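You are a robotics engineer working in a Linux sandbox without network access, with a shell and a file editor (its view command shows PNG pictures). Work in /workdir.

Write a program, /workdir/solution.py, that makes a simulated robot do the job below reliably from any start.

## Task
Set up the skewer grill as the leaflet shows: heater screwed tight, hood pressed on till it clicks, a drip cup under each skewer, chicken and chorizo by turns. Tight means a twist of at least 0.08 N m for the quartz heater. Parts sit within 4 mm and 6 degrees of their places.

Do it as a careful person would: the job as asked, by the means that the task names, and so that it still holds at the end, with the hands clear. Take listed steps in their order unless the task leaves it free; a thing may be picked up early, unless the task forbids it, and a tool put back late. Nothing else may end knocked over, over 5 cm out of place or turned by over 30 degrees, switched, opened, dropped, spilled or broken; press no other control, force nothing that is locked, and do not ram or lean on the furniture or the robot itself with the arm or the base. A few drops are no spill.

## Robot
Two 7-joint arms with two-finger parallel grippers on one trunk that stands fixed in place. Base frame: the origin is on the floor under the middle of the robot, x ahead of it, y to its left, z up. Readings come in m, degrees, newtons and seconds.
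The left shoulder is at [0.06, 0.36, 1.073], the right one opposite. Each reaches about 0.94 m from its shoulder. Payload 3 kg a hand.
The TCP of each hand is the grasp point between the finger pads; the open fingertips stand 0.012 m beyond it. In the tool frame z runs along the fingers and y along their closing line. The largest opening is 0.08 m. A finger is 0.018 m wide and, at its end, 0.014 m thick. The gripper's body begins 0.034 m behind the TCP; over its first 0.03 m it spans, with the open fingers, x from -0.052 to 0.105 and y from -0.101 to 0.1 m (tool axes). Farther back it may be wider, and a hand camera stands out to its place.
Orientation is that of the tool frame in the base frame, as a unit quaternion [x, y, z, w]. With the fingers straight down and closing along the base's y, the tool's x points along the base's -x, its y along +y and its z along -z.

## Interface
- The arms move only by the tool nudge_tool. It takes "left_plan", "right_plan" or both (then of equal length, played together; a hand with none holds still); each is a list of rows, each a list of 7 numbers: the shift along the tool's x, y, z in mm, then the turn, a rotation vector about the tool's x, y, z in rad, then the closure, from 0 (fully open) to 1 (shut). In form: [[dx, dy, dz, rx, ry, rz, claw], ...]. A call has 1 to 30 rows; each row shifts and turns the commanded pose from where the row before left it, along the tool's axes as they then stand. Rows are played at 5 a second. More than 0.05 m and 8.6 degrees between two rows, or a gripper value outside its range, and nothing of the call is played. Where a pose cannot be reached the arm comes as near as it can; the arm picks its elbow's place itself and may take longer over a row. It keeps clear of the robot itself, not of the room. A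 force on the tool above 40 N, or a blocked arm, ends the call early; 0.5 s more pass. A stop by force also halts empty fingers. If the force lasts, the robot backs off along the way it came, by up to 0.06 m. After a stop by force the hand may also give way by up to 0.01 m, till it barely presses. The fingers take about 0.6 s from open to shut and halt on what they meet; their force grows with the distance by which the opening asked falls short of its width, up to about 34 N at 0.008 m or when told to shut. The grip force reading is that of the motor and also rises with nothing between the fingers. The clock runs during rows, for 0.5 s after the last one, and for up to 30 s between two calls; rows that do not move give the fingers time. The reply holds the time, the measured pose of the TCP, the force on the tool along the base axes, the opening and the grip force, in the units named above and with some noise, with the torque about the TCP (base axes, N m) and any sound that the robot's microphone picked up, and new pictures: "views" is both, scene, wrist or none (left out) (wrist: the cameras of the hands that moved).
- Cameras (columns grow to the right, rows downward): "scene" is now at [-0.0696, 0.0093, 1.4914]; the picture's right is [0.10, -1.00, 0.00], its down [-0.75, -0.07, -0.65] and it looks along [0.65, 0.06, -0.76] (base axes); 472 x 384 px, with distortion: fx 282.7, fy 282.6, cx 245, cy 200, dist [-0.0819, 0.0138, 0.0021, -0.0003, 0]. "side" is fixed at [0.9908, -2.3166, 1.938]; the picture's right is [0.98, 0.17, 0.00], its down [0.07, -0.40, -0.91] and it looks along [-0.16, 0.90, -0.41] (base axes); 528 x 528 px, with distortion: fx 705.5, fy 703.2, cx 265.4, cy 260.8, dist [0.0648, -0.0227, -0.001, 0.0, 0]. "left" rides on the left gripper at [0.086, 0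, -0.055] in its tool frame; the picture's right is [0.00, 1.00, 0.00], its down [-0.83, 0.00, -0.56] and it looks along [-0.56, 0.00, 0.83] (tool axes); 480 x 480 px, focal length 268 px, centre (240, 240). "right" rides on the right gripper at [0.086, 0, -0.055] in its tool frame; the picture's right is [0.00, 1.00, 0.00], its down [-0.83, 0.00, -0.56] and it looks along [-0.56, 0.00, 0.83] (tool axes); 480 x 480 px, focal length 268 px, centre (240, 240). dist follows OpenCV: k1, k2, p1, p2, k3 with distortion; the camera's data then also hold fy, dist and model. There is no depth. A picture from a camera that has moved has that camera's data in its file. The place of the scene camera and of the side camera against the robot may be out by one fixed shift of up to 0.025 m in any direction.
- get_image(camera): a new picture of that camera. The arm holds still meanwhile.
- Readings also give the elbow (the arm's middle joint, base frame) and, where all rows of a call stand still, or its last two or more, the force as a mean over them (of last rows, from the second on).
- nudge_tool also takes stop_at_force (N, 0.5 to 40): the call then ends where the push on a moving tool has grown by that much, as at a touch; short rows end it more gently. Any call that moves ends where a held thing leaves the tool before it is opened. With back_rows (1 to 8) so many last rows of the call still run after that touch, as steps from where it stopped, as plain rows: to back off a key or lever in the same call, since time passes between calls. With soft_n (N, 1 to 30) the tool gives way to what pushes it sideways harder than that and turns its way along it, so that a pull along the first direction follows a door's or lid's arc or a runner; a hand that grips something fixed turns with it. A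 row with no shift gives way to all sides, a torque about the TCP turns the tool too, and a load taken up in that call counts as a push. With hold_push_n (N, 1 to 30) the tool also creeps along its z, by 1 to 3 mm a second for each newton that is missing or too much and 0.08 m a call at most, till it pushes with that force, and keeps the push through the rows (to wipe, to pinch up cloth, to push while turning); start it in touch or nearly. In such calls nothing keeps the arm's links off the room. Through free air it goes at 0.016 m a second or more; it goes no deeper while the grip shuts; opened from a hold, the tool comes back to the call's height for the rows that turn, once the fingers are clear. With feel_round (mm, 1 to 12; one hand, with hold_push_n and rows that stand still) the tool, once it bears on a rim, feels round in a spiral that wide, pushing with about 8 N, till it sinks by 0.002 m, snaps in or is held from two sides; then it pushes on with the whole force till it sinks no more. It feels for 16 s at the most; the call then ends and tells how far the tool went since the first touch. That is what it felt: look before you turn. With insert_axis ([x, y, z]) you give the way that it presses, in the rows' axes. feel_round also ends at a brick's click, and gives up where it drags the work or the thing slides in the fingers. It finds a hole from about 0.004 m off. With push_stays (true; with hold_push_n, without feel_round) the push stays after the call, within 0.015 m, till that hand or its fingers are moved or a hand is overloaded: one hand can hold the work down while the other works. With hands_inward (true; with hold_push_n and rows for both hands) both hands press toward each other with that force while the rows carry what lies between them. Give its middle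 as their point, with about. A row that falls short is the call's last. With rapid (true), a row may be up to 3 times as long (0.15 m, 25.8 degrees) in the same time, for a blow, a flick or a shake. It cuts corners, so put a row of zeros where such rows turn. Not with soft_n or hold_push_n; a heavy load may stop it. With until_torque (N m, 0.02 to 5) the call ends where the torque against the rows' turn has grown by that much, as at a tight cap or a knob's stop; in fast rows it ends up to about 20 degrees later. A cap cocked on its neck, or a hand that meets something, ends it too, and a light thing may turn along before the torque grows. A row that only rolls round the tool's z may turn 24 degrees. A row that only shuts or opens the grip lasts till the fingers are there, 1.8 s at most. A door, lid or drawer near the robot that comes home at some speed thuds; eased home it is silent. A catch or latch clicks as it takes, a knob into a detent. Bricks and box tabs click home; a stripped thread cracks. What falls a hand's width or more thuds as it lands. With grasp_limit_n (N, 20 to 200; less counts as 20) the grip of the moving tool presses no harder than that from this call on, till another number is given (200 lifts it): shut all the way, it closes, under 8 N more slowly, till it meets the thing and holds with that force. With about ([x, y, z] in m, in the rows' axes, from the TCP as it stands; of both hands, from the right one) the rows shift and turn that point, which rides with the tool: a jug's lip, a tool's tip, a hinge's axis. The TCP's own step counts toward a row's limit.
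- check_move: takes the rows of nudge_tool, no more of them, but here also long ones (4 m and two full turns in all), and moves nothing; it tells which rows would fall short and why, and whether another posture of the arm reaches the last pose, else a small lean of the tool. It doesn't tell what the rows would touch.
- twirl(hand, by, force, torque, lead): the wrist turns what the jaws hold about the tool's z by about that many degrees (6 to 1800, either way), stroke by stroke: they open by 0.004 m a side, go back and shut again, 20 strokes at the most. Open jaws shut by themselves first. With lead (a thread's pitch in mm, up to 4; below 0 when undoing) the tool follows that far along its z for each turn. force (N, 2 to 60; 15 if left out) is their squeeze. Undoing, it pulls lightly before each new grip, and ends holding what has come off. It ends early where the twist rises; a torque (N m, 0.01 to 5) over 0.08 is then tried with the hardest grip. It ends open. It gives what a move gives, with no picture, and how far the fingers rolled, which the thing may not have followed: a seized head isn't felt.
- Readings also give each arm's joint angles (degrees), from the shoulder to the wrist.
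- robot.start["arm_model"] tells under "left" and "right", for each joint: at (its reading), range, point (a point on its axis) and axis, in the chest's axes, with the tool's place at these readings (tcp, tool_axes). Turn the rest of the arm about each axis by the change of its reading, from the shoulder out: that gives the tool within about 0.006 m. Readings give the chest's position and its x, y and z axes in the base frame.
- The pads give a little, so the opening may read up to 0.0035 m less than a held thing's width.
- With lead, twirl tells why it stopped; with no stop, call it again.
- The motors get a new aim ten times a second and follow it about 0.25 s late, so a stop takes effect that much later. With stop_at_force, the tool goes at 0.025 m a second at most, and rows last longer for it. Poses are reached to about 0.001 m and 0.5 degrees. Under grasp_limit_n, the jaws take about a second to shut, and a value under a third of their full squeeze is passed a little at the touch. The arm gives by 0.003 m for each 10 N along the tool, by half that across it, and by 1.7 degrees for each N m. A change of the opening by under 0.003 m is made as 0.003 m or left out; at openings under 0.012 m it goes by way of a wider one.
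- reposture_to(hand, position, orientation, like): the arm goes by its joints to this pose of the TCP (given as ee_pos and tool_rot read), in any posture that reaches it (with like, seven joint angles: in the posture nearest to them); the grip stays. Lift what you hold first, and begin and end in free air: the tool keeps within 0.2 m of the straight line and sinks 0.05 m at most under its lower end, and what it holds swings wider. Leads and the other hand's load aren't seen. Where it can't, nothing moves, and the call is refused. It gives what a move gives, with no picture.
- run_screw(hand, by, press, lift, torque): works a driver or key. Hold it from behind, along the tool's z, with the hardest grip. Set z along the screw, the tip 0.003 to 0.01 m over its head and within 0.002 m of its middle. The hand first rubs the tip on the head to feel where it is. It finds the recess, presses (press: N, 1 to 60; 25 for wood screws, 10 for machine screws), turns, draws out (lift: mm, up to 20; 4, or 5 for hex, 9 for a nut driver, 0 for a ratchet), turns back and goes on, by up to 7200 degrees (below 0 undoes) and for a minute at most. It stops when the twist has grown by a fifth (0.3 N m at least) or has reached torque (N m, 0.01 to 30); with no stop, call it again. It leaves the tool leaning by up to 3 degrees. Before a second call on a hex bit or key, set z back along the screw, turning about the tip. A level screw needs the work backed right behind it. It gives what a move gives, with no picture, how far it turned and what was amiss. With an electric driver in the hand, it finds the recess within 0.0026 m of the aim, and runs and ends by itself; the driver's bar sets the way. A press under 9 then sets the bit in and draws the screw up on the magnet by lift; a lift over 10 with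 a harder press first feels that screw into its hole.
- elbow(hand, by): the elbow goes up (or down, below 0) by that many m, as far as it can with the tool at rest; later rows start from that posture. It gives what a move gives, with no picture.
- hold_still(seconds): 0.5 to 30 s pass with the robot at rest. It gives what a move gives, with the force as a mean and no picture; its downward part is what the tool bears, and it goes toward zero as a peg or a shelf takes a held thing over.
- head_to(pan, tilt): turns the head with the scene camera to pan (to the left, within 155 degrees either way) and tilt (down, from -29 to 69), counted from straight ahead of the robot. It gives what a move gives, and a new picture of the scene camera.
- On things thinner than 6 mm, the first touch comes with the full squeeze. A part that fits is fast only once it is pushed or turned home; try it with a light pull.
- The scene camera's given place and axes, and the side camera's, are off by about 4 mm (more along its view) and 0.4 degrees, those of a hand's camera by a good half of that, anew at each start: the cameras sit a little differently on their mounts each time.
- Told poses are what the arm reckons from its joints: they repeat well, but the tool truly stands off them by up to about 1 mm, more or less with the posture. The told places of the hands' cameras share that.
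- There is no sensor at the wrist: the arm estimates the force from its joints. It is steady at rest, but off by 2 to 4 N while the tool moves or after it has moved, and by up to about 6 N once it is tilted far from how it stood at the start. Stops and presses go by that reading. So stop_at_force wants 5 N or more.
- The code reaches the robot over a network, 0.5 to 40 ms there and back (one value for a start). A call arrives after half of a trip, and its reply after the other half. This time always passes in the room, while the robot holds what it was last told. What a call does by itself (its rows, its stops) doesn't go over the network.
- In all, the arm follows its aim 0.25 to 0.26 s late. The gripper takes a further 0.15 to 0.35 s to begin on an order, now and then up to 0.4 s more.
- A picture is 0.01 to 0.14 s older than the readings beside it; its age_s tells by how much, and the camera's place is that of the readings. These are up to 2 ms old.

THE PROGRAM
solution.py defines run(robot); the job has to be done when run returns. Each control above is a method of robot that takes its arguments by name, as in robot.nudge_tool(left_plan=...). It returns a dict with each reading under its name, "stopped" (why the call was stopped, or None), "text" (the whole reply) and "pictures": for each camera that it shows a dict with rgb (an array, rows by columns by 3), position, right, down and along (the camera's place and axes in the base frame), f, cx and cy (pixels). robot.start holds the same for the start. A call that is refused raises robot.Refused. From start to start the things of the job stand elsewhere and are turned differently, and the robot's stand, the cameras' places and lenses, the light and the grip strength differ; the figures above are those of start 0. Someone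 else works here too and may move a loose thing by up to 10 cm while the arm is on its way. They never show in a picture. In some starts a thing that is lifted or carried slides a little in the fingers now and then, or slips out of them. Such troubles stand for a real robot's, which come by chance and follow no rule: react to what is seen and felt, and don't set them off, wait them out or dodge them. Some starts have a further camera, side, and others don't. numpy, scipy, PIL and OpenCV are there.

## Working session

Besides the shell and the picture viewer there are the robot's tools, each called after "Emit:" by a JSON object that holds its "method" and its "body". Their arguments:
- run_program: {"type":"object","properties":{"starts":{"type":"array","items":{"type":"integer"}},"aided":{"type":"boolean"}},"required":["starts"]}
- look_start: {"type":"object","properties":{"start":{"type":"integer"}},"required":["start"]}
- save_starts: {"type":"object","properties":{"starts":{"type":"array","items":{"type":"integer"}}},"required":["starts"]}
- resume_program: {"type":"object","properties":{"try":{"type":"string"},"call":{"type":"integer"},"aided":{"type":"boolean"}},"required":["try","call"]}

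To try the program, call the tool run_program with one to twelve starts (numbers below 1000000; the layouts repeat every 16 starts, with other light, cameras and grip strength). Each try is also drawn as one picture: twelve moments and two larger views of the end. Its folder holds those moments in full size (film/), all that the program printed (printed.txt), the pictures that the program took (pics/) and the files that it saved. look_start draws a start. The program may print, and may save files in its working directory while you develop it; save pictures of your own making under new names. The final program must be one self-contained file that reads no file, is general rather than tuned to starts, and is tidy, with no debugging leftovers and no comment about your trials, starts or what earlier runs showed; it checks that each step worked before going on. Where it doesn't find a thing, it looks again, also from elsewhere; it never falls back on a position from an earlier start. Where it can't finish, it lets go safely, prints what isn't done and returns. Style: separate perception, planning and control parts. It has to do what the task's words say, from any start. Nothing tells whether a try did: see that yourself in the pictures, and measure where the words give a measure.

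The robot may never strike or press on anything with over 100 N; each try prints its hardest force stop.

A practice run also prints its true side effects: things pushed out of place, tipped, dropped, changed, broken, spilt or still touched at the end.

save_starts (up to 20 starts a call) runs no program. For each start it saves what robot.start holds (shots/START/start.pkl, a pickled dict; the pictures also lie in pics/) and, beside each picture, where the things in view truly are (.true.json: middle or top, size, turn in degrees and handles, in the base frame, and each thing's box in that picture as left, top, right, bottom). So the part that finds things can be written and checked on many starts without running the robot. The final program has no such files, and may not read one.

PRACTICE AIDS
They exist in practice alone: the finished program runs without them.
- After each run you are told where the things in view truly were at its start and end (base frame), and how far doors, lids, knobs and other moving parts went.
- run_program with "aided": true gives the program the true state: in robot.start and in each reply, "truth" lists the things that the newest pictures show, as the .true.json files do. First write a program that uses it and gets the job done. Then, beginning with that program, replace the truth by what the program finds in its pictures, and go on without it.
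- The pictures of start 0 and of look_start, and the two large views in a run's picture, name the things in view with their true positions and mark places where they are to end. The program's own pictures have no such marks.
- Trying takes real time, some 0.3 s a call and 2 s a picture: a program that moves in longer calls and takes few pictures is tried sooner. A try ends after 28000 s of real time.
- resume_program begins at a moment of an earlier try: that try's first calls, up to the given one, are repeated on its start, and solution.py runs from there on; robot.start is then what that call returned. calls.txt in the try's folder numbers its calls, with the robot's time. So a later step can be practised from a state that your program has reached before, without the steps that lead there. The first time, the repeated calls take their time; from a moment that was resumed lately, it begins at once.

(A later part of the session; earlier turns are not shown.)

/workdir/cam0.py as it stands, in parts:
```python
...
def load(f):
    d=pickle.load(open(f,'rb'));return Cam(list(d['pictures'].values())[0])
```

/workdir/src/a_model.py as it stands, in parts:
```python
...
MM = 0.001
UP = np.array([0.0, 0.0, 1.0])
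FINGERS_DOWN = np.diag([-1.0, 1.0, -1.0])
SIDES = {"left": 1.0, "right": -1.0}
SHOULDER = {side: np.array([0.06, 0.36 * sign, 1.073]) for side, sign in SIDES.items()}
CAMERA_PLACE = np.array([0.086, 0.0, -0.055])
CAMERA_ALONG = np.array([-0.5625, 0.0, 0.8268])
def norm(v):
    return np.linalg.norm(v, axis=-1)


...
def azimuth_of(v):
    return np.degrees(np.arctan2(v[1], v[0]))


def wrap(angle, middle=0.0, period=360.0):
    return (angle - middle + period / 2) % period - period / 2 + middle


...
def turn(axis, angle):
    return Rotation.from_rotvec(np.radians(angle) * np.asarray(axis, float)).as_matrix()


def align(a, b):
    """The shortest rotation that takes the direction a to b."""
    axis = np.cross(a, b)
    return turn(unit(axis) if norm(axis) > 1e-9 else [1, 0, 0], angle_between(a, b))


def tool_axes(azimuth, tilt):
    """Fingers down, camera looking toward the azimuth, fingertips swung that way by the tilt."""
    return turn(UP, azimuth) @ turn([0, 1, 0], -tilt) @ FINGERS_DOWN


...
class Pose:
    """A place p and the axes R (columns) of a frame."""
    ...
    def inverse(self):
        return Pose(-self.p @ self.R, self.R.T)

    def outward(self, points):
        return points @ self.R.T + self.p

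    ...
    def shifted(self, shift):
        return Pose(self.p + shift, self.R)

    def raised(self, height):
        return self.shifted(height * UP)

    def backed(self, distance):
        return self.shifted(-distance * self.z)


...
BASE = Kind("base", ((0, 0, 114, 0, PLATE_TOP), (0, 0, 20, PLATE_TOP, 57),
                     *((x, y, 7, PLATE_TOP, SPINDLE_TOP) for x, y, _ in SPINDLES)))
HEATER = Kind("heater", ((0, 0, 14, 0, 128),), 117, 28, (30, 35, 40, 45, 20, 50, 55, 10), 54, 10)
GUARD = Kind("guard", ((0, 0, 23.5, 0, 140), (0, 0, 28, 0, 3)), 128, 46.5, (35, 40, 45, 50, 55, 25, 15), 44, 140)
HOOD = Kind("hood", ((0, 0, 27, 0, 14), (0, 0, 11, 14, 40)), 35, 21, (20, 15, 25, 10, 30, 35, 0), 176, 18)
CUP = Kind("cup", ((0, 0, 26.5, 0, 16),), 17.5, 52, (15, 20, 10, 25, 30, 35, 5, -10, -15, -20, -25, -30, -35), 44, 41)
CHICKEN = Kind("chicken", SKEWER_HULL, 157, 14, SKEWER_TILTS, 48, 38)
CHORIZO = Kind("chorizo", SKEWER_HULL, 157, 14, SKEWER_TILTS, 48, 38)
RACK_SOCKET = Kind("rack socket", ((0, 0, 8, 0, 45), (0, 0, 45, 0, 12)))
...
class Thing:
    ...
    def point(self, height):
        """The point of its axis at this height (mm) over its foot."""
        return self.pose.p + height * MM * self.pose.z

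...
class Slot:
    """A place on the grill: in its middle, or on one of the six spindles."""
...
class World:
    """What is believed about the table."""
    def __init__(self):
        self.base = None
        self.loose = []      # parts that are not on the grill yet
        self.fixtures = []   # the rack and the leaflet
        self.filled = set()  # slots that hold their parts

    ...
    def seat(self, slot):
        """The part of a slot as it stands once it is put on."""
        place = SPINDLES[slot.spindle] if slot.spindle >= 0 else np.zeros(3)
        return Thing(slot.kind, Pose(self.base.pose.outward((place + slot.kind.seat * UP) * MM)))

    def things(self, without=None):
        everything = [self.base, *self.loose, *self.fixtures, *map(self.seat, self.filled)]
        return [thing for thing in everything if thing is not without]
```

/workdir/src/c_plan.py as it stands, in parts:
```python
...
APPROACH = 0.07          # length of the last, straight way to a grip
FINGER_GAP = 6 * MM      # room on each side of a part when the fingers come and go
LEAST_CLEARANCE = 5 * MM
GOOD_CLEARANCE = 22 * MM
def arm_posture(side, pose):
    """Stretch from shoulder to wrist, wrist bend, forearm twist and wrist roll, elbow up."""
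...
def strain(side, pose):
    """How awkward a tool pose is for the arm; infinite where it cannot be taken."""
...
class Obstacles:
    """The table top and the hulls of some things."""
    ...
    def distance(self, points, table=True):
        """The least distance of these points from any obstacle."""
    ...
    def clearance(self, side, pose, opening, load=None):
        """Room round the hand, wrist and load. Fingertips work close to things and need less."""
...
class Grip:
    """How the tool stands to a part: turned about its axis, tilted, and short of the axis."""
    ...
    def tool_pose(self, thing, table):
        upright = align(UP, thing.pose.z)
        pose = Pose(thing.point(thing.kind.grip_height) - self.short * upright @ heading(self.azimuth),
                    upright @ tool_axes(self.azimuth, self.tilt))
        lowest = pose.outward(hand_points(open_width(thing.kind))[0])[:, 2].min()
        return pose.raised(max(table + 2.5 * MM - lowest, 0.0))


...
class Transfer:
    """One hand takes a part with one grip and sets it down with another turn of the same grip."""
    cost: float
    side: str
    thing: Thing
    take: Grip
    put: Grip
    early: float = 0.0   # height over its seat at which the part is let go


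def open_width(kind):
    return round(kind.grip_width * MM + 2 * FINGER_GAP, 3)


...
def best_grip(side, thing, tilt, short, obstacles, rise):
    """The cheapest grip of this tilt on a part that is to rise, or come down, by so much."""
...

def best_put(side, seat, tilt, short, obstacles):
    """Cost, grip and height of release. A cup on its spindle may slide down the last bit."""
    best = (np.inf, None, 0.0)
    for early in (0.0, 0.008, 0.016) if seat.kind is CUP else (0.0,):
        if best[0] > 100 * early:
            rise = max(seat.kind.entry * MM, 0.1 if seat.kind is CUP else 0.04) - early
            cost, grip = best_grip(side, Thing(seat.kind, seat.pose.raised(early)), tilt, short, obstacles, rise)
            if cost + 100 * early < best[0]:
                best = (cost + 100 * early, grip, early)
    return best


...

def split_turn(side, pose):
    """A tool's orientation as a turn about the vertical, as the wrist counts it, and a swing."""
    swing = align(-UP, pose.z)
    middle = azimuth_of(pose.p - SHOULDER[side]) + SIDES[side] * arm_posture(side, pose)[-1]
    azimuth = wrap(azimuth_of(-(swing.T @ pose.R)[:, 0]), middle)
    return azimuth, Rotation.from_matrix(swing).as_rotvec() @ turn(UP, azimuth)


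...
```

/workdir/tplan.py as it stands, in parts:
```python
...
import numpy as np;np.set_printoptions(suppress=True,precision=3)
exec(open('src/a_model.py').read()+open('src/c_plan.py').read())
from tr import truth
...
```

```bash
cd /workdir; python3 - <<'E'
s=open('src/c_plan.py').read()
a=s.index('def best_put');b=s.index('def split_turn')
s=s[:a]+'''def best_put(side, target, tilt, short, obstacles):
    """Cost, grip and height of release. A cup on its spindle may slide down the last bit."""
    on_spindle = target.kind is CUP and target.pose.p[2] > obstacles.table + 0.03
    best = (np.inf, None, 0.0)
    for early in (0.0, 0.008, 0.016) if on_spindle else (0.0,):
        if best[0] > 100 * early:
            rise = max(target.kind.entry * MM + 0.02, 0.1 if on_spindle else 0.05) - early
            cost, grip = best_grip(side, Thing(target.kind, target.pose.raised(early)), tilt, short, obstacles, rise)
            if cost + 100 * early < best[0]:
                best = (cost + 100 * early, grip, early)
    return best


def plan_transfer(world, things, target, tilts):
    """The best way to bring one of these parts to the target in one go, or None."""
    best = None
    at_target = Obstacles(world, without=things[0] if len(things) == 1 else None)
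    around = {thing: Obstacles(world, without=thing) for thing in things}
    for short, (rank, tilt), side in product((0.0, 4 * MM, 8 * MM), enumerate(tilts), SIDES):
        cost = 0.1 * rank + (short / (3 * MM)) ** 2
        short = np.copysign(short, tilt)
        if best and cost >= best.cost:
            continue
        put_cost, put, early = best_put(side, target, tilt, short, at_target)
        for thing in things:
            if put is None or (best and cost + put_cost >= best.cost):
                break
            take_cost, take = best_grip(side, thing, tilt, short, around[thing], LIFT)
            if take and (best is None or cost + put_cost + take_cost < best.cost):
                best = Transfer(cost + put_cost + take_cost, side, thing, target, take, put, early)
    return best


def plan_regrip(world, things, seat):
    """A transfer to a bare spot of the table from which a part can go on to its seat, or None."""
    obstacles = Obstacles(world)
    spots = [p for p in world.bare if obstacles.distance(p[None] + 5 * MM * UP, table=False) > 0.06]
    spots.sort(key=lambda p: max(norm(p - shoulder) for shoulder in SHOULDER.values()))
    for spot in spots[:8]:
        parked = Thing(seat.kind, Pose(spot))
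        if plan_transfer(world, [parked], seat, seat.kind.tilts):
            transfer = plan_transfer(world, things, parked, seat.kind.tilts)
            if transfer:
                return transfer
    return None


'''+s[b:]
s=s.replace("    thing: Thing\n    take","    thing: Thing\n    target: Thing\n    take").replace("FINGER_GAP = 6","LIFT = 0.05              # height of the first, straight way up with a part\nFINGER_GAP = 6")
a=s.index('def split_turn')
s=s[:a]+'''TURN_SCALE = 0.25   # metres of a way that one radian of turning counts as


def to_state(side, pose):
    """A pose as six numbers: place, turn about the vertical as the wrist counts it, and swing."""
    swing = align(-UP, pose.z)
    middle = azimuth_of(pose.p - SHOULDER[side]) + SIDES[side] * arm_posture(side, pose)[-1]
    azimuth = wrap(azimuth_of(-(swing.T @ pose.R)[:, 0]), middle)
    swing = Rotation.from_matrix(swing).as_rotvec() @ turn(UP, azimuth)
    return np.r_[pose.p, TURN_SCALE * np.radians(azimuth), TURN_SCALE * swing[:2]]


def to_pose(state):
    swing = Rotation.from_rotvec(np.r_[state[4:] / TURN_SCALE, 0]).as_matrix()
    return Pose(state[:3], turn(UP, np.degrees(state[3] / TURN_SCALE)) @ swing @ FINGERS_DOWN)


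def between(a, b, step):
    """States from a (left out) to b, at most one step apart."""
    return np.linspace(a, b, int(norm(b - a) / step) + 2)[1:]


class Router:
    """Finds ways through free air for one hand, with or without a load."""

    def __init__(self, side, opening, obstacles, load=None):
        self.side, self.opening, self.obstacles, self.load = side, opening, obstacles, load
        self.ends, self.wanted = [], GOOD_CLEARANCE
        self.random = np.random.default_rng(0)

    def room(self, pose):
        return self.obstacles.clearance(self.side, pose, self.opening, self.load)

    def free(self, state):
        """Near the ends of the way a state needs little more room than they have."""
        pose = to_pose(state)
        needed = min(self.wanted, *(min(room - MM, LEAST_CLEARANCE) + 0.25 * norm((state - end)[[0, 1, 3]])
                                    for end, room in self.ends))
        reached = norm(state - self.ends[0][0]) < 0.08 or strain(self.side, pose) < np.inf
        return reached and self.room(pose) >= needed

    def clear(self, *states):
        return all(self.free(state) for a, b in zip(states, states[1:]) for state in between(a, b, 0.015))

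    def route(self, start, end):
        """The states at the corners of a way from start to end, or None."""
        a, b = to_state(self.side, start), to_state(self.side, end)
        self.ends = [(a, self.room(start)), (b, self.room(end))]
        for self.wanted in (GOOD_CLEARANCE, 12 * MM, 7 * MM):
            way = self.over_the_top(a, b) or self.explore(a, b)
            if way:
                return way
        return None

    def over_the_top(self, a, b):
        for height in max(a[2], b[2]) + np.arange(0, 0.31, 0.02):
            top_a, top_b = np.r_[a[:2], height, a[3:]], np.r_[b[:2], height, b[3:]]
            if self.clear(top_a, top_b) and self.clear(a, top_a) and self.clear(top_b, b):
                return [a, top_a, top_b, b]
        return None

    def explore(self, a, b):
        """Grows a random tree from each end till they meet, and straightens the way found."""
        trees = [[[a]], [[b]]]
        low, high = np.minimum(a, b) - [0.2, 0.2, 0, 0.15, 0, 0], np.maximum(a, b) + [0.1, 0.2, 0.25, 0.15, 0, 0]
        for count in range(600):
            branch = self.grow(trees[count % 2], self.random.uniform(low, high))
            other = self.grow(trees[1 - count % 2], branch[-1])
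            if np.allclose(branch[-1], other[-1]):
                way = branch + other[-2::-1]
                return self.straighten(way[::-1] if count % 2 else way)
        return None

    def grow(self, tree, aim):
        branch = tree[np.argmin(norm(np.array([branch[-1] for branch in tree]) - aim))]
        for state in between(branch[-1], aim, 0.029):
            if not self.clear(branch[-1], state):
                break
            branch = branch + [state]
            tree.append(branch)
        return branch

    def straighten(self, way):
        corners, at = [way[0]], 0
        while at < len(way) - 1:
            at = next((i for i in range(len(way) - 1, at, -1) if self.clear(way[at], way[i])), at + 1)
            corners.append(way[at])
        return corners
'''
open('src/c_plan.py','w').write(s)
s=open('src/a_model.py').read()
s=s.replace("        self.filled = set()","        self.bare = []       # spots where the bare table top was seen\n        self.filled = set()")
open('src/a_model.py','w').write(s)
E
cat > src/d_ctl.py <<'E'


# ======================================================================================
# Control
# ======================================================================================

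FULL_OPENING = 0.08


class Setback(Exception):
    """A step did not work; the job looks again and retries."""


class Arm:
    """One arm. Every move starts from the pose that was last measured."""

    def __init__(self, robot, side):
        self.robot, self.side = robot, side
        self.reply = robot.start
        self.closure = float(np.clip(1 - self.opening / FULL_OPENING, 0, 1))
        self.load = None   # the part in the fingers, with its pose in the tool frame

    @property
    def pose(self):
        return Pose(np.array(self.reply[f"{self.side}_ee_pos"]),
                    Rotation.from_quat(self.reply[f"{self.side}_tool_rot"]).as_matrix())

    @property
    def opening(self):
        return self.reply[f"{self.side}_gripper_width"]

    @property
    def heard(self):
        return str(self.reply.get("heard", ""))

    def play(self, poses, **options):
        """Plays one row for each pose, and returns why it stopped early, or None."""
        rows = []
        for before, after in zip([self.pose, *poses], poses):
            step = before.inverse() @ after
            rows.append([*map(float, step.p / MM), *map(float, Rotation.from_matrix(step.R).as_rotvec()), self.closure])
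        for first in range(0, len(rows), 30):
            self.reply = self.robot.nudge_tool(**{f"{self.side}_plan": rows[first:first + 30]}, **options)
            if self.load and self.opening < 0.6 * self.load.kind.grip_width * MM:
                name, self.load = self.load.kind.name, None
                raise Setback(f"the {name} left the fingers")
            if self.reply["stopped"]:
                return self.reply["stopped"]
        return None

    def line(self, goal, step):
        return [to_pose(state) for state in between(to_state(self.side, self.pose), to_state(self.side, goal), step)]

    def travel(self, corners):
        """Follows a way through free air, easing into and out of its corners."""
        step = 0.028 if self.load else 0.035
        poses = []
        for a, b in zip(corners, corners[1:]):
            if norm(b - a) > MM:
                shares = np.linspace(0, np.pi, int(np.pi / 2 * norm(b - a) / step) + 3)[1:]
                poses += [to_pose(a + (b - a) * (1 - np.cos(share)) / 2) for share in shares]
        stopped = self.play(poses + [to_pose(corners[-1])])
        if stopped:
            raise Setback(f"a move was stopped: {stopped}")

    def settle(self, goal, tolerance=0.35 * MM):
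        """Takes out what is left between the tool and a pose close by."""
        for _ in range(3):
            if norm(to_state(self.side, self.pose) - to_state(self.side, goal)) < 3 * tolerance \
                    and norm(self.pose.p - goal.p) < tolerance:
                break
            if self.play(self.line(goal, 0.005) + [goal], stop_at_force=10):
                raise Setback("the hand met something")
        if norm(self.pose.p - goal.p) > 3 * MM:
            raise Setback("the arm does not reach its aim")

    def feel(self, goal, force, step):
        """Moves straight toward a pose; True if it met this force on the way."""
        return bool(self.play(self.line(goal, step) + [goal], stop_at_force=force))

    def open_to(self, opening):
        self.load = None
        self.closure = float(np.clip(1 - opening / FULL_OPENING, 0, 1))
        self.play([self.pose] * 2)

    def shut(self, force):
        self.closure = 1.0
        self.play([self.pose] * 2, grasp_limit_n=force)

    def twirl(self, **how):
        self.reply = self.robot.twirl(hand=self.side, **how)
        self.closure = float(np.clip(1 - self.opening / FULL_OPENING, 0, 1))
        return self.reply["fingers rolled"], self.reply["stopped"]
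E
cat > src/stub.py <<'E'
import pickle,time
np.set_printoptions(suppress=True,precision=4)
K={'red grill base':BASE,'quartz heater':HEATER,'slotted heater guard':GUARD,'guard hood':HOOD,'drip cup':CUP,'chicken skewer':CHICKEN,'chorizo skewer':CHORIZO}
PARK={s:Pose(np.array([0.47,0.36*g,1.08]),tool_axes(-30*g,0)) for s,g in SIDES.items()}
def view_pose(target,dist,az,tilt):
    R=tool_axes(az,tilt);return Pose(np.array(target)-R@(CAMERA_ALONG*dist+CAMERA_PLACE),R)
class Job:
    def __init__(s,robot):
        s.robot=robot;s.arms={h:Arm(robot,h) for h in SIDES};s.w=World();s.n=0
    def snap(s,h,tag):
        r=s.robot.get_image(camera=h);s.n+=1
        pickle.dump({**(s.arms[h].reply if h in SIDES else {}),**r,'filled':[(x.kind.name,x.spindle) for x in s.w.filled]},open(f'p{s.n:03d}_{tag}.pkl','wb'))
        out=[]
        for t in r['truth']:
            if t['name'] in K:
                k=K[t['name']];th=Thing(k,Pose(np.r_[t['centre'][:2],t['centre'][2]-t['size'][2]/2],turn(UP,t['yaw'])));th.t=t;out.append(th)
        return out
    def goto(s,h,pose,skip=None):
        a=s.arms[h];t0=time.time();w=Router(h,a.opening,Obstacles(s.w,skip),a.load).route(a.pose,pose)
        if not w: raise Setback('no route')
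        if time.time()-t0>2:print('  route time',time.time()-t0,np.array(w))
        a.travel(w)
        if norm(a.pose.p-pose.p)>0.004 or any('reach' in k for k in a.reply): print('  SHORT',a.pose.p,pose.p,[v for k,v in a.reply.items() if 'reach' in k])
    def post(s,h,tag): print('  ',tag,s.arms[h].pose.p,s.arms[h].reply[h+'_joint angles'],np.round(arm_posture(h,s.arms[h].pose)[2:],3),s.arms[h].reply[h+'_wrist_force'])
    def park(s,h):
        if norm(s.arms[h].pose.p-PARK[h].p)>0.02: s.goto(h,PARK[h])
    def upd(s,T,first=False):
        w=s.w
        w.base=[t for t in T if t.kind is BASE][0];w.loose=[]
        for t in T:
            if t.kind is not BASE and norm((t.pose.p-w.base.pose.p)[:2])>0.11 and not any(norm(t.pose.p-o.pose.p)<0.01 for o in w.loose): w.loose.append(t)
        if first:
            w.fixtures=[Thing(RACK_SOCKET,Pose(np.r_[t.pose.p[:2],0.74])) for t in w.loose if t.kind in(CHICKEN,CHORIZO)]
            w.bare=[np.array([x,y,0.74]) for x in np.arange(0.58,0.8,0.03) for y in np.arange(-0.3,0.3,0.03)]
    def survey(s):
        T=[]
        for h,tg,az in(('left',[0.78,0.22,0.76],15),('left',[0.78,0.2,0.76],-25),('right',[0.78,-0.28,0.84],-15),('right',[0.78,-0.26,0.84],25)):
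            s.goto(h,view_pose(tg,0.38,az,0));T+=s.snap(h,'survey')
        s.upd(T)
    def transfer(s,p,slot):
        h=p.side;a=s.arms[h];k=p.thing.kind;w=s.w
        s.park('left' if h=='right' else 'right')
        a.open_to(open_width(k))
        s.goto(h,p.take.tool_pose(p.thing,w.table).backed(APPROACH))
        T=[t for t in s.snap(h,k.name+'_hover') if t.kind is k and norm(t.pose.p-p.thing.pose.p)<0.005]
        if not T: raise Setback('MOVED')
        g=p.take.tool_pose(T[0],w.table)
        if a.feel(g,7,0.005): raise Setback('touch on approach')
        a.settle(g);s.post(h,'grasp')
        T=[t for t in s.snap(h,k.name+'_between') if t.kind is k and norm(t.pose.p-p.thing.pose.p)<0.005]
        if not T: raise Setback('MOVED late')
        a.shut(200);print('   width',a.opening,a.reply[h+'_grasp_force'])
        a.load=Thing(k,a.pose.inverse()@T[0].pose);w.loose.remove(p.thing)
        a.play(a.line(a.pose.raised(LIFT),0.008))
        put=p.put.tool_pose(p.target,w.table)
        up=(k.entry*MM if slot else 0)+0.012
        s.goto(h,put.raised(up));a.settle(put.raised(up))
        T=s.snap(h,k.name+'_above');c=a.pose.outward(a.load.middle)
        t=min([t for t in T if t.kind is k],key=lambda t:norm(t.middle-c));d=t.middle-c
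        print('   inhand',np.round(d*1000,1),t.t['tilt'],'SLID' if norm(d)>0.0025 or t.t['tilt']>2 else '')
        for b in T:
            if b.kind is BASE:
                if norm(b.pose.p-w.base.pose.p)>0.002:print('   BASE MOVED',b.pose.p-w.base.pose.p)
                w.base=b
        tg=w.seat(slot) if slot else p.target
        put=a.pose.shifted(tg.middle-t.middle);a.settle(put.raised(up))
        hit=a.feel(put.raised(p.early or -0.004),6,0.004 if k is GUARD else 0.0025);s.post(h,'put')
        left=a.pose.p[2]-put.p[2]-p.early;print('   hit',hit,round(left*1000,1))
        if k is HOOD:
            a.feel(put.raised(-0.018),28,0.001);print('   heard',a.heard,a.pose.p[2]-put.p[2])
        s.snap(h,k.name+'_seated')
        a.open_to(a.opening+0.009)
        if slot:w.filled.add(slot)
        else:w.loose.append(tg)
        a.play(a.line(a.pose.backed(APPROACH),0.012))
        T=s.snap(h,k.name+'_done');t=min([t for t in T if t.kind is k],key=lambda t:norm(t.middle-tg.middle));print('   result',np.round((t.middle-tg.middle)*1000,1),t.t['tilt'])
def run(robot):
    j=Job(robot);w=j.w;j.upd(j.snap('scene','scene')+j.snap('left','start')+j.snap('right','start'),True)
    for h in SIDES:j.park(h)
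    robot.head_to(pan=0,tilt=42);j.snap('scene','scene')
    for h,g in SIDES.items():
        for az,tilt,d in((10,25,0.3),(-35,0,0.24),(-90,10,0.24),(-35,30,0.22)):
            j.goto(h,view_pose(w.base.point(50),d,az*g,tilt));j.snap(h,'calib')
        j.park(h)
    j.survey();j.upd(w.loose+[w.base],True)
    slots=[Slot(HEATER),Slot(GUARD),Slot(HOOD)]+[Slot(CUP,j) for j in (1,2,0,3,5,4)]+[Slot(CHICKEN,j) for j in (2,4,0)]+[Slot(CHORIZO,j) for j in (3,1,5)]
    for s in slots:
        for att in range(4):
            if s in w.filled:break
            try:
                c=[t for t in w.loose if t.kind is s.kind and (not hasattr(t,'t') or t.t['tilt']<8)]
                if not c: print(s,'none upright');break
                p=plan_transfer(w,c,w.seat(s),s.kind.tilts);sl=s
                if not p:p=plan_regrip(w,c,w.seat(s));sl=None
                if not p: print(s,'NO PLAN');break
                print(s,'' if sl else 'REGRIP',round(p.cost,1),p.side,p.take,p.put.azimuth,p.early,j.arms[p.side].reply['time_s'])
                j.transfer(p,sl)
                if s.kind is HEATER and sl:
                    j.park('left');a=j.arms['right'];a.open_to(0.044);g=Grip(25,0).tool_pose(w.seat(s),0.74)
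                    j.goto('right',g.raised(0.06));j.snap('right','screw');a.feel(g,7,0.005);a.settle(g)
                    print('   twirl',a.twirl(by=1100,force=20,torque=0.2,lead=4));a.play(a.line(a.pose.raised(0.06),0.015));j.snap('right','screwed')
            except Setback as e:
                a=j.arms[p.side];print('SETBACK',e,a.pose.p,a.reply['time_s'],a.reply['stopped'],a.heard)
                a.open_to(0.07);a.play(a.line(a.pose.raised(0.06),0.015));old=w.loose+[w.base]
                j.park(p.side);j.survey()
                for t in w.loose+[w.base]:
                    if not any(norm(t.pose.p-o.pose.p)<0.004 for o in old):print('   NEW',t.t,'from',p.thing.pose.p)
    for h in SIDES:j.park(h)
    for h,g in SIDES.items():
        j.goto(h,view_pose(w.base.point(120),0.3,-20*g,20));j.snap(h,'final');j.park(h)
    print('.'*3000)
E
cat src/a_model.py src/c_plan.py src/d_ctl.py src/stub.py > solution.py; sed -i "s/print('.'\*3000)/print(' '*3000)/" solution.py src/stub.py; python3 -c "import solution"; df -h . | tail -1
```

```text
/dev/vda        252G  1.6G   80G   2% /
```

Emit:
{"method": "run_program", "body": {"starts": [2,7,8], "aided": true}}

```text
start 2: the program ran to its end; ended at 838 s after 413 calls; force stops 0; side effects: none; picture: runs/009_start2/film.png
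truly, at the start (base frame, m): red grill base middle [0.734, -0.049, 0.779], turned -77.0 degrees; slotted heater guard middle [0.884, 0.232, 0.81], turned -87.0 degrees; drip cup middle [0.664, 0.139, 0.748], turned -87.0 degrees; chicken skewer middle [0.755, -0.25, 0.84], turned 148.0 degrees; drip cup middle [0.624, 0.225, 0.748], turned -94.0 degrees; chorizo skewer middle [0.824, -0.251, 0.84], turned -59.0 degrees; drip cup middle [0.623, 0.326, 0.748], turned -105.0 degrees; chicken skewer middle [0.754, -0.321, 0.84], turned 27.0 degrees; drip cup middle [0.76, 0.15, 0.748], turned -93.0 degrees; chorizo skewer middle [0.826, -0.319, 0.84], turned -163.0 degrees; drip cup middle [0.797, 0.23, 0.748], turned -84.0 degrees; chicken skewer middle [0.755, -0.39, 0.84], turned -23.0 degrees; drip cup middle [0.719, 0.361, 0.748], turned -108.0 degrees; chorizo skewer middle [0.823, -0.389, 0.84], turned -103.0 degrees; quartz heater middle [0.861, 0.141, 0.804], turned -78.0 degrees; guard hood middle [0.875, 0.325, 0.76], turned -70.0 degrees
truly, at the end (base frame, m): red grill base middle [0.734, -0.049, 0.779], turned -77.0 degrees; slotted heater guard middle [0.734, -0.049, 0.854], turned -110.0 degrees; drip cup middle [0.751, -0.123, 0.792], turned -15.0 degrees; chicken skewer middle [0.755, -0.124, 0.874], turned 155.0 degrees; drip cup middle [0.808, -0.071, 0.792], turned -36.0 degrees; chorizo skewer middle [0.679, -0.099, 0.874], turned -42.0 degrees; drip cup middle [0.789, 0.004, 0.792], turned 174.0 degrees; chicken skewer middle [0.66, -0.03, 0.874], turned 51.0 degrees; drip cup middle [0.661, -0.026, 0.792], turned -60.0 degrees; chorizo skewer middle [0.809, -0.068, 0.874], turned -163.0 degrees; drip cup middle [0.679, -0.1, 0.792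], turned -26.0 degrees; chicken skewer middle [0.786, 0.002, 0.874], turned -16.0 degrees; drip cup middle [0.717, 0.025, 0.792], turned -180.0 degrees; chorizo skewer middle [0.716, 0.025, 0.874], turned -96.0 degrees; quartz heater middle [0.734, -0.049, 0.848], turned 63.0 degrees; guard hood middle [0.734, -0.049, 0.936], turned -97.0 degrees

start 7: the program ran to its end; ended at 822 s after 408 calls; force stops 0; side effects: none; picture: runs/009_start7/film.png
truly, at the start (base frame, m): red grill base middle [0.717, -0.061, 0.779], turned -111.0 degrees; slotted heater guard middle [0.968, 0.203, 0.81], turned -93.0 degrees; drip cup middle [0.716, 0.141, 0.748], turned -68.0 degrees; chicken skewer middle [0.755, -0.251, 0.84], turned 148.0 degrees; drip cup middle [0.706, 0.225, 0.748], turned -99.0 degrees; chorizo skewer middle [0.824, -0.251, 0.84], turned -59.0 degrees; drip cup middle [0.684, 0.348, 0.748], turned -55.0 degrees; chicken skewer middle [0.754, -0.322, 0.84], turned 27.0 degrees; drip cup middle [0.797, 0.143, 0.748], turned -90.0 degrees; chorizo skewer middle [0.826, -0.319, 0.84], turned -163.0 degrees; drip cup middle [0.813, 0.22, 0.748], turned -78.0 degrees; chicken skewer middle [0.755, -0.39, 0.84], turned -23.0 degrees; drip cup middle [0.777, 0.357, 0.748], turned -93.0 degrees; chorizo skewer middle [0.823, -0.389, 0.84], turned -103.0 degrees; quartz heater middle [0.877, 0.149, 0.804], turned -112.0 degrees; guard hood middle [0.912, 0.347, 0.76], turned -70.0 degrees
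truly, at the end (base frame, m): red grill base middle [0.653, 0.002, 0.779], turned -109.0 degrees; slotted heater guard middle [0.653, 0.002, 0.854], turned -115.0 degrees; drip cup middle [0.579, -0.013, 0.792], turned 78.0 degrees; chicken skewer middle [0.63, -0.067, 0.874], turned 163.0 degrees; drip cup middle [0.628, -0.07, 0.792], turned -51.0 degrees; chorizo skewer middle [0.576, -0.012, 0.874], turned -34.0 degrees; drip cup middle [0.727, 0.017, 0.792], turned -176.0 degrees; chicken skewer middle [0.603, 0.06, 0.874], turned 58.0 degrees; drip cup middle [0.603, 0.059, 0.792], turned -49.0 degrees; chorizo skewer middle [0.705, -0.054, 0.874], turned -139.0 degrees; drip cup middle [0.677, 0.073, 0.792], turned -142.0 degrees; chicken skewer middle [0.727, 0.016, 0.874], turned 9.0 degrees; drip cup middle [0.702, -0.056, 0.792], turned 171.0 degrees; chorizo skewer middle [0.675, 0.072, 0.874], turned -79.0 degrees; quartz heater middle [0.653, 0.002, 0.848], turned 52.0 degrees; guard hood middle [0.653, 0.002, 0.936], turned -102.0 degrees

start 8: the program ran to its end; ended at 870 s after 429 calls; force stops 0; side effects: none; picture: runs/009_start8/film.png
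truly, at the start (base frame, m): red grill base middle [0.737, -0.072, 0.779], turned -79.0 degrees; slotted heater guard middle [0.873, 0.234, 0.81], turned -87.0 degrees; drip cup middle [0.613, 0.143, 0.748], turned -65.0 degrees; chicken skewer middle [0.755, -0.251, 0.84], turned 148.0 degrees; drip cup middle [0.697, 0.171, 0.748], turned -68.0 degrees; chorizo skewer middle [0.824, -0.251, 0.84], turned -59.0 degrees; drip cup middle [0.714, 0.35, 0.748], turned -63.0 degrees; chicken skewer middle [0.754, -0.322, 0.84], turned 27.0 degrees; drip cup middle [0.809, 0.13, 0.748], turned -92.0 degrees; chorizo skewer middle [0.826, -0.319, 0.84], turned -163.0 degrees; drip cup middle [0.794, 0.209, 0.748], turned -97.0 degrees; chicken skewer middle [0.755, -0.39, 0.84], turned -23.0 degrees; drip cup middle [0.804, 0.306, 0.748], turned -92.0 degrees; chorizo skewer middle [0.823, -0.389, 0.84], turned -103.0 degrees; quartz heater middle [0.892, 0.116, 0.804], turned -103.0 degrees; guard hood middle [0.81, 0.386, 0.76], turned -83.0 degrees
truly, at the end (base frame, m): red grill base middle [0.737, -0.072, 0.779], turned -79.0 degrees; slotted heater guard middle [0.737, -0.073, 0.854], turned -111.0 degrees; drip cup middle [0.808, -0.097, 0.792], turned 6.0 degrees; chicken skewer middle [0.748, -0.148, 0.874], turned 155.0 degrees; drip cup middle [0.794, -0.022, 0.792], turned -132.0 degrees; chorizo skewer middle [0.68, -0.123, 0.874], turned -36.0 degrees; drip cup middle [0.752, -0.146, 0.792], turned -39.0 degrees; chicken skewer middle [0.663, -0.049, 0.874], turned 43.0 degrees; drip cup middle [0.665, -0.047, 0.792], turned -68.0 degrees; chorizo skewer middle [0.811, -0.096, 0.874], turned -163.0 degrees; drip cup middle [0.679, -0.122, 0.792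], turned -56.0 degrees; chicken skewer middle [0.797, -0.022, 0.874], turned -15.0 degrees; drip cup middle [0.723, 0.002, 0.792], turned -156.0 degrees; chorizo skewer middle [0.719, 0.004, 0.874], turned -103.0 degrees; quartz heater middle [0.737, -0.072, 0.848], turned 87.0 degrees; guard hood middle [0.737, -0.073, 0.936], turned -116.0 degrees
```

```bash
cd /workdir && ls -la . src runs && cat src/a_model.py
```

```text
.:
total 92
drwxr-xr-x  8 agent agent  4096 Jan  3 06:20 .
drwxr-xr-x 22 root  root   4096 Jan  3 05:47 ..
-rw-r--r--  1 agent agent  1523 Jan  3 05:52 cam0.py
-rw-r--r--  1 agent agent   319 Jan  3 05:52 kin0.py
-rw-r--r--  1 agent agent  2983 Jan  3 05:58 lib0.py
-rw-r--r--  1 agent agent   854 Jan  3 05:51 mont.py
drwxr-xr-x  2 agent agent  4096 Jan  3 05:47 pics
drwxr-xr-x 12 agent agent  4096 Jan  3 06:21 runs
drwxr-xr-x 18 agent agent  4096 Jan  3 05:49 shots
-rw-r--r--  1 agent agent 30686 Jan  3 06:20 solution.py
drwxr-xr-x  2 agent agent  4096 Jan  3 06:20 src
drwxr-xr-x  3 agent agent  4096 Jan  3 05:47 start0
-rw-r--r--  1 agent agent   268 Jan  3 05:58 t.py
-rw-r--r--  1 agent agent  1775 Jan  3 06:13 tplan.py
-rw-r--r--  1 agent agent   859 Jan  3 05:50 tr.py
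drwxr-xr-x  2 agent agent  4096 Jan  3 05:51 v

runs:
total 48
drwxr-xr-x 12 agent agent 4096 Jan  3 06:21 .
drwxr-xr-x  8 agent agent 4096 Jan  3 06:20 ..
drwxr-xr-x  3 agent agent 4096 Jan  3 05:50 002_start1
drwxr-xr-x  4 agent agent 4096 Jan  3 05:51 003_start0
drwxr-xr-x  4 agent agent 4096 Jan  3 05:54 004_start0
drwxr-xr-x  4 agent agent 4096 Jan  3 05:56 005_start0
drwxr-xr-x  4 agent agent 4096 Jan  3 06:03 006_start0
drwxr-xr-x  4 agent agent 4096 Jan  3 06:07 007_start0
drwxr-xr-x  4 agent agent 4096 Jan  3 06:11 008_start0
drwxr-xr-x  4 agent agent 4096 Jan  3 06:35 009_start2
drwxr-xr-x  4 agent agent 4096 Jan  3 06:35 009_start7
drwxr-xr-x  4 agent agent 4096 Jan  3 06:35 009_start8

src:
total 44
drwxr-xr-x 2 agent agent  4096 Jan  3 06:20 .
drwxr-xr-x 8 agent agent  4096 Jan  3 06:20 ..
-rw-r--r-- 1 agent agent  6018 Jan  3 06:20 a_model.py
-rw-r--r-- 1 agent agent 13791 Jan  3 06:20 c_plan.py
-rw-r--r-- 1 agent agent  3894 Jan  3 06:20 d_ctl.py
-rw-r--r-- 1 agent agent  6983 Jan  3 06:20 stub.py
"""Sets up the skewer grill: heater, guard, hood, six drip cups, chicken, chorizo.

Parts of this file: geometry and part models, perception, planning, control, and the job.
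Lengths are in metres and angles in degrees unless a name or a comment says otherwise.
"""
from dataclasses import dataclass, field, replace
from functools import lru_cache
from itertools import product

import cv2
import numpy as np
from scipy import ndimage
from scipy.spatial.transform import Rotation

# ======================================================================================
# Geometry and part models
# ======================================================================================

MM = 0.001
UP = np.array([0.0, 0.0, 1.0])
FINGERS_DOWN = np.diag([-1.0, 1.0, -1.0])
SIDES = {"left": 1.0, "right": -1.0}
SHOULDER = {side: np.array([0.06, 0.36 * sign, 1.073]) for side, sign in SIDES.items()}
CAMERA_PLACE = np.array([0.086, 0.0, -0.055])
CAMERA_ALONG = np.array([-0.5625, 0.0, 0.8268])


def norm(v):
    return np.linalg.norm(v, axis=-1)


def unit(v):
    return v / np.maximum(norm(v), 1e-12)[..., None]


def heading(azimuth):
    return np.array([np.cos(np.radians(azimuth)), np.sin(np.radians(azimuth)), 0.0])


def azimuth_of(v):
    return np.degrees(np.arctan2(v[1], v[0]))


def wrap(angle, middle=0.0, period=360.0):
    return (angle - middle + period / 2) % period - period / 2 + middle


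def angle_between(a, b):
    return np.degrees(np.arctan2(norm(np.cross(a, b)), a @ b))


def turn(axis, angle):
    return Rotation.from_rotvec(np.radians(angle) * np.asarray(axis, float)).as_matrix()


def align(a, b):
    """The shortest rotation that takes the direction a to b."""
    axis = np.cross(a, b)
    return turn(unit(axis) if norm(axis) > 1e-9 else [1, 0, 0], angle_between(a, b))


def tool_axes(azimuth, tilt):
    """Fingers down, camera looking toward the azimuth, fingertips swung that way by the tilt."""
    return turn(UP, azimuth) @ turn([0, 1, 0], -tilt) @ FINGERS_DOWN


@dataclass(frozen=True, eq=False)
class Pose:
    """A place p and the axes R (columns) of a frame."""
    p: np.ndarray
    R: np.ndarray = field(default_factory=lambda: np.eye(3))

    @property
    def z(self):
        return self.R[:, 2]

    def __matmul__(self, other):
        return Pose(self.p + self.R @ other.p, self.R @ other.R)

    def inverse(self):
        return Pose(-self.p @ self.R, self.R.T)

    def outward(self, points):
        return points @ self.R.T + self.p

    def inward(self, points):
        return (points - self.p) @ self.R

    def shifted(self, shift):
        return Pose(self.p + shift, self.R)

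    def raised(self, height):
        return self.shifted(height * UP)

    def backed(self, distance):
        return self.shifted(-distance * self.z)


@dataclass(frozen=True, eq=False)
class Kind:
    """A kind of part, round about its z axis, with its origin at its foot. Sizes in mm."""
    name: str
    hull: tuple              # cylinders (x, y, radius, bottom, top) that enclose it
    grip_height: float = 0   # where on its axis it is taken
    grip_width: float = 0
    tilts: tuple = ()        # tilts of the tool against its axis, the favourite first
    seat: float = 0          # height of its foot over the foot of the base when it is put on
    entry: float = 0         # length of the straight way down to that seat


PLATE_TOP, SPINDLE_TOP, SPINDLE_RING = 44.0, 78.0, 76.0
SPINDLES = [SPINDLE_RING * heading(60 * i) for i in range(6)]
SKEWER_HULL = ((0, 0, 2, 0, 38), (0, 0, 17, 38, 130), (0, 0, 7, 130, 172))
SKEWER_TILTS = (15, 20, 10, 25, 5, 30, 35, 40, 45, 50, 55)

BASE = Kind("base", ((0, 0, 114, 0, PLATE_TOP), (0, 0, 20, PLATE_TOP, 57),
                     *((x, y, 7, PLATE_TOP, SPINDLE_TOP) for x, y, _ in SPINDLES)))
HEATER = Kind("heater", ((0, 0, 14, 0, 128),), 117, 28, (30, 35, 40, 45, 20, 50, 55, 10), 54, 10)
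GUARD = Kind("guard", ((0, 0, 23.5, 0, 140), (0, 0, 28, 0, 3)), 128, 46.5, (35, 40, 45, 50, 55, 25, 15), 44, 140)
HOOD = Kind("hood", ((0, 0, 27, 0, 14), (0, 0, 11, 14, 40)), 35, 21, (20, 15, 25, 10, 30, 35, 0), 176, 18)
CUP = Kind("cup", ((0, 0, 26.5, 0, 16),), 17.5, 52, (15, 20, 10, 25, 30, 35, 5, -10, -15, -20, -25, -30, -35), 44, 41)
CHICKEN = Kind("chicken", SKEWER_HULL, 157, 14, SKEWER_TILTS, 48, 38)
CHORIZO = Kind("chorizo", SKEWER_HULL, 157, 14, SKEWER_TILTS, 48, 38)
RACK_SOCKET = Kind("rack socket", ((0, 0, 8, 0, 45), (0, 0, 45, 0, 12)))


@dataclass(eq=False)
class Thing:
    kind: Kind
    pose: Pose

    def point(self, height):
        """The point of its axis at this height (mm) over its foot."""
        return self.pose.p + height * MM * self.pose.z

    @property
    def middle(self):
        return self.point(max(c[4] for c in self.kind.hull) / 2)

    @property
    def lean(self):
        return angle_between(self.pose.z, UP)


@dataclass(frozen=True)
class Slot:
    """A place on the grill: in its middle, or on one of the six spindles."""
    kind: Kind
    spindle: int = -1

    def __str__(self):
        return self.kind.name + (f" on spindle {self.spindle + 1}" if self.spindle >= 0 else "")


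class World:
    """What is believed about the table."""

    def __init__(self):
        self.base = None
        self.loose = []      # parts that are not on the grill yet
        self.fixtures = []   # the rack and the leaflet
        self.bare = []       # spots where the bare table top was seen
        self.filled = set()  # slots that hold their parts

    @property
    def table(self):
        return self.base.pose.p[2]

    def seat(self, slot):
        """The part of a slot as it stands once it is put on."""
        place = SPINDLES[slot.spindle] if slot.spindle >= 0 else np.zeros(3)
        return Thing(slot.kind, Pose(self.base.pose.outward((place + slot.kind.seat * UP) * MM)))

    def things(self, without=None):
        everything = [self.base, *self.loose, *self.fixtures, *map(self.seat, self.filled)]
        return [thing for thing in everything if thing is not without]
```

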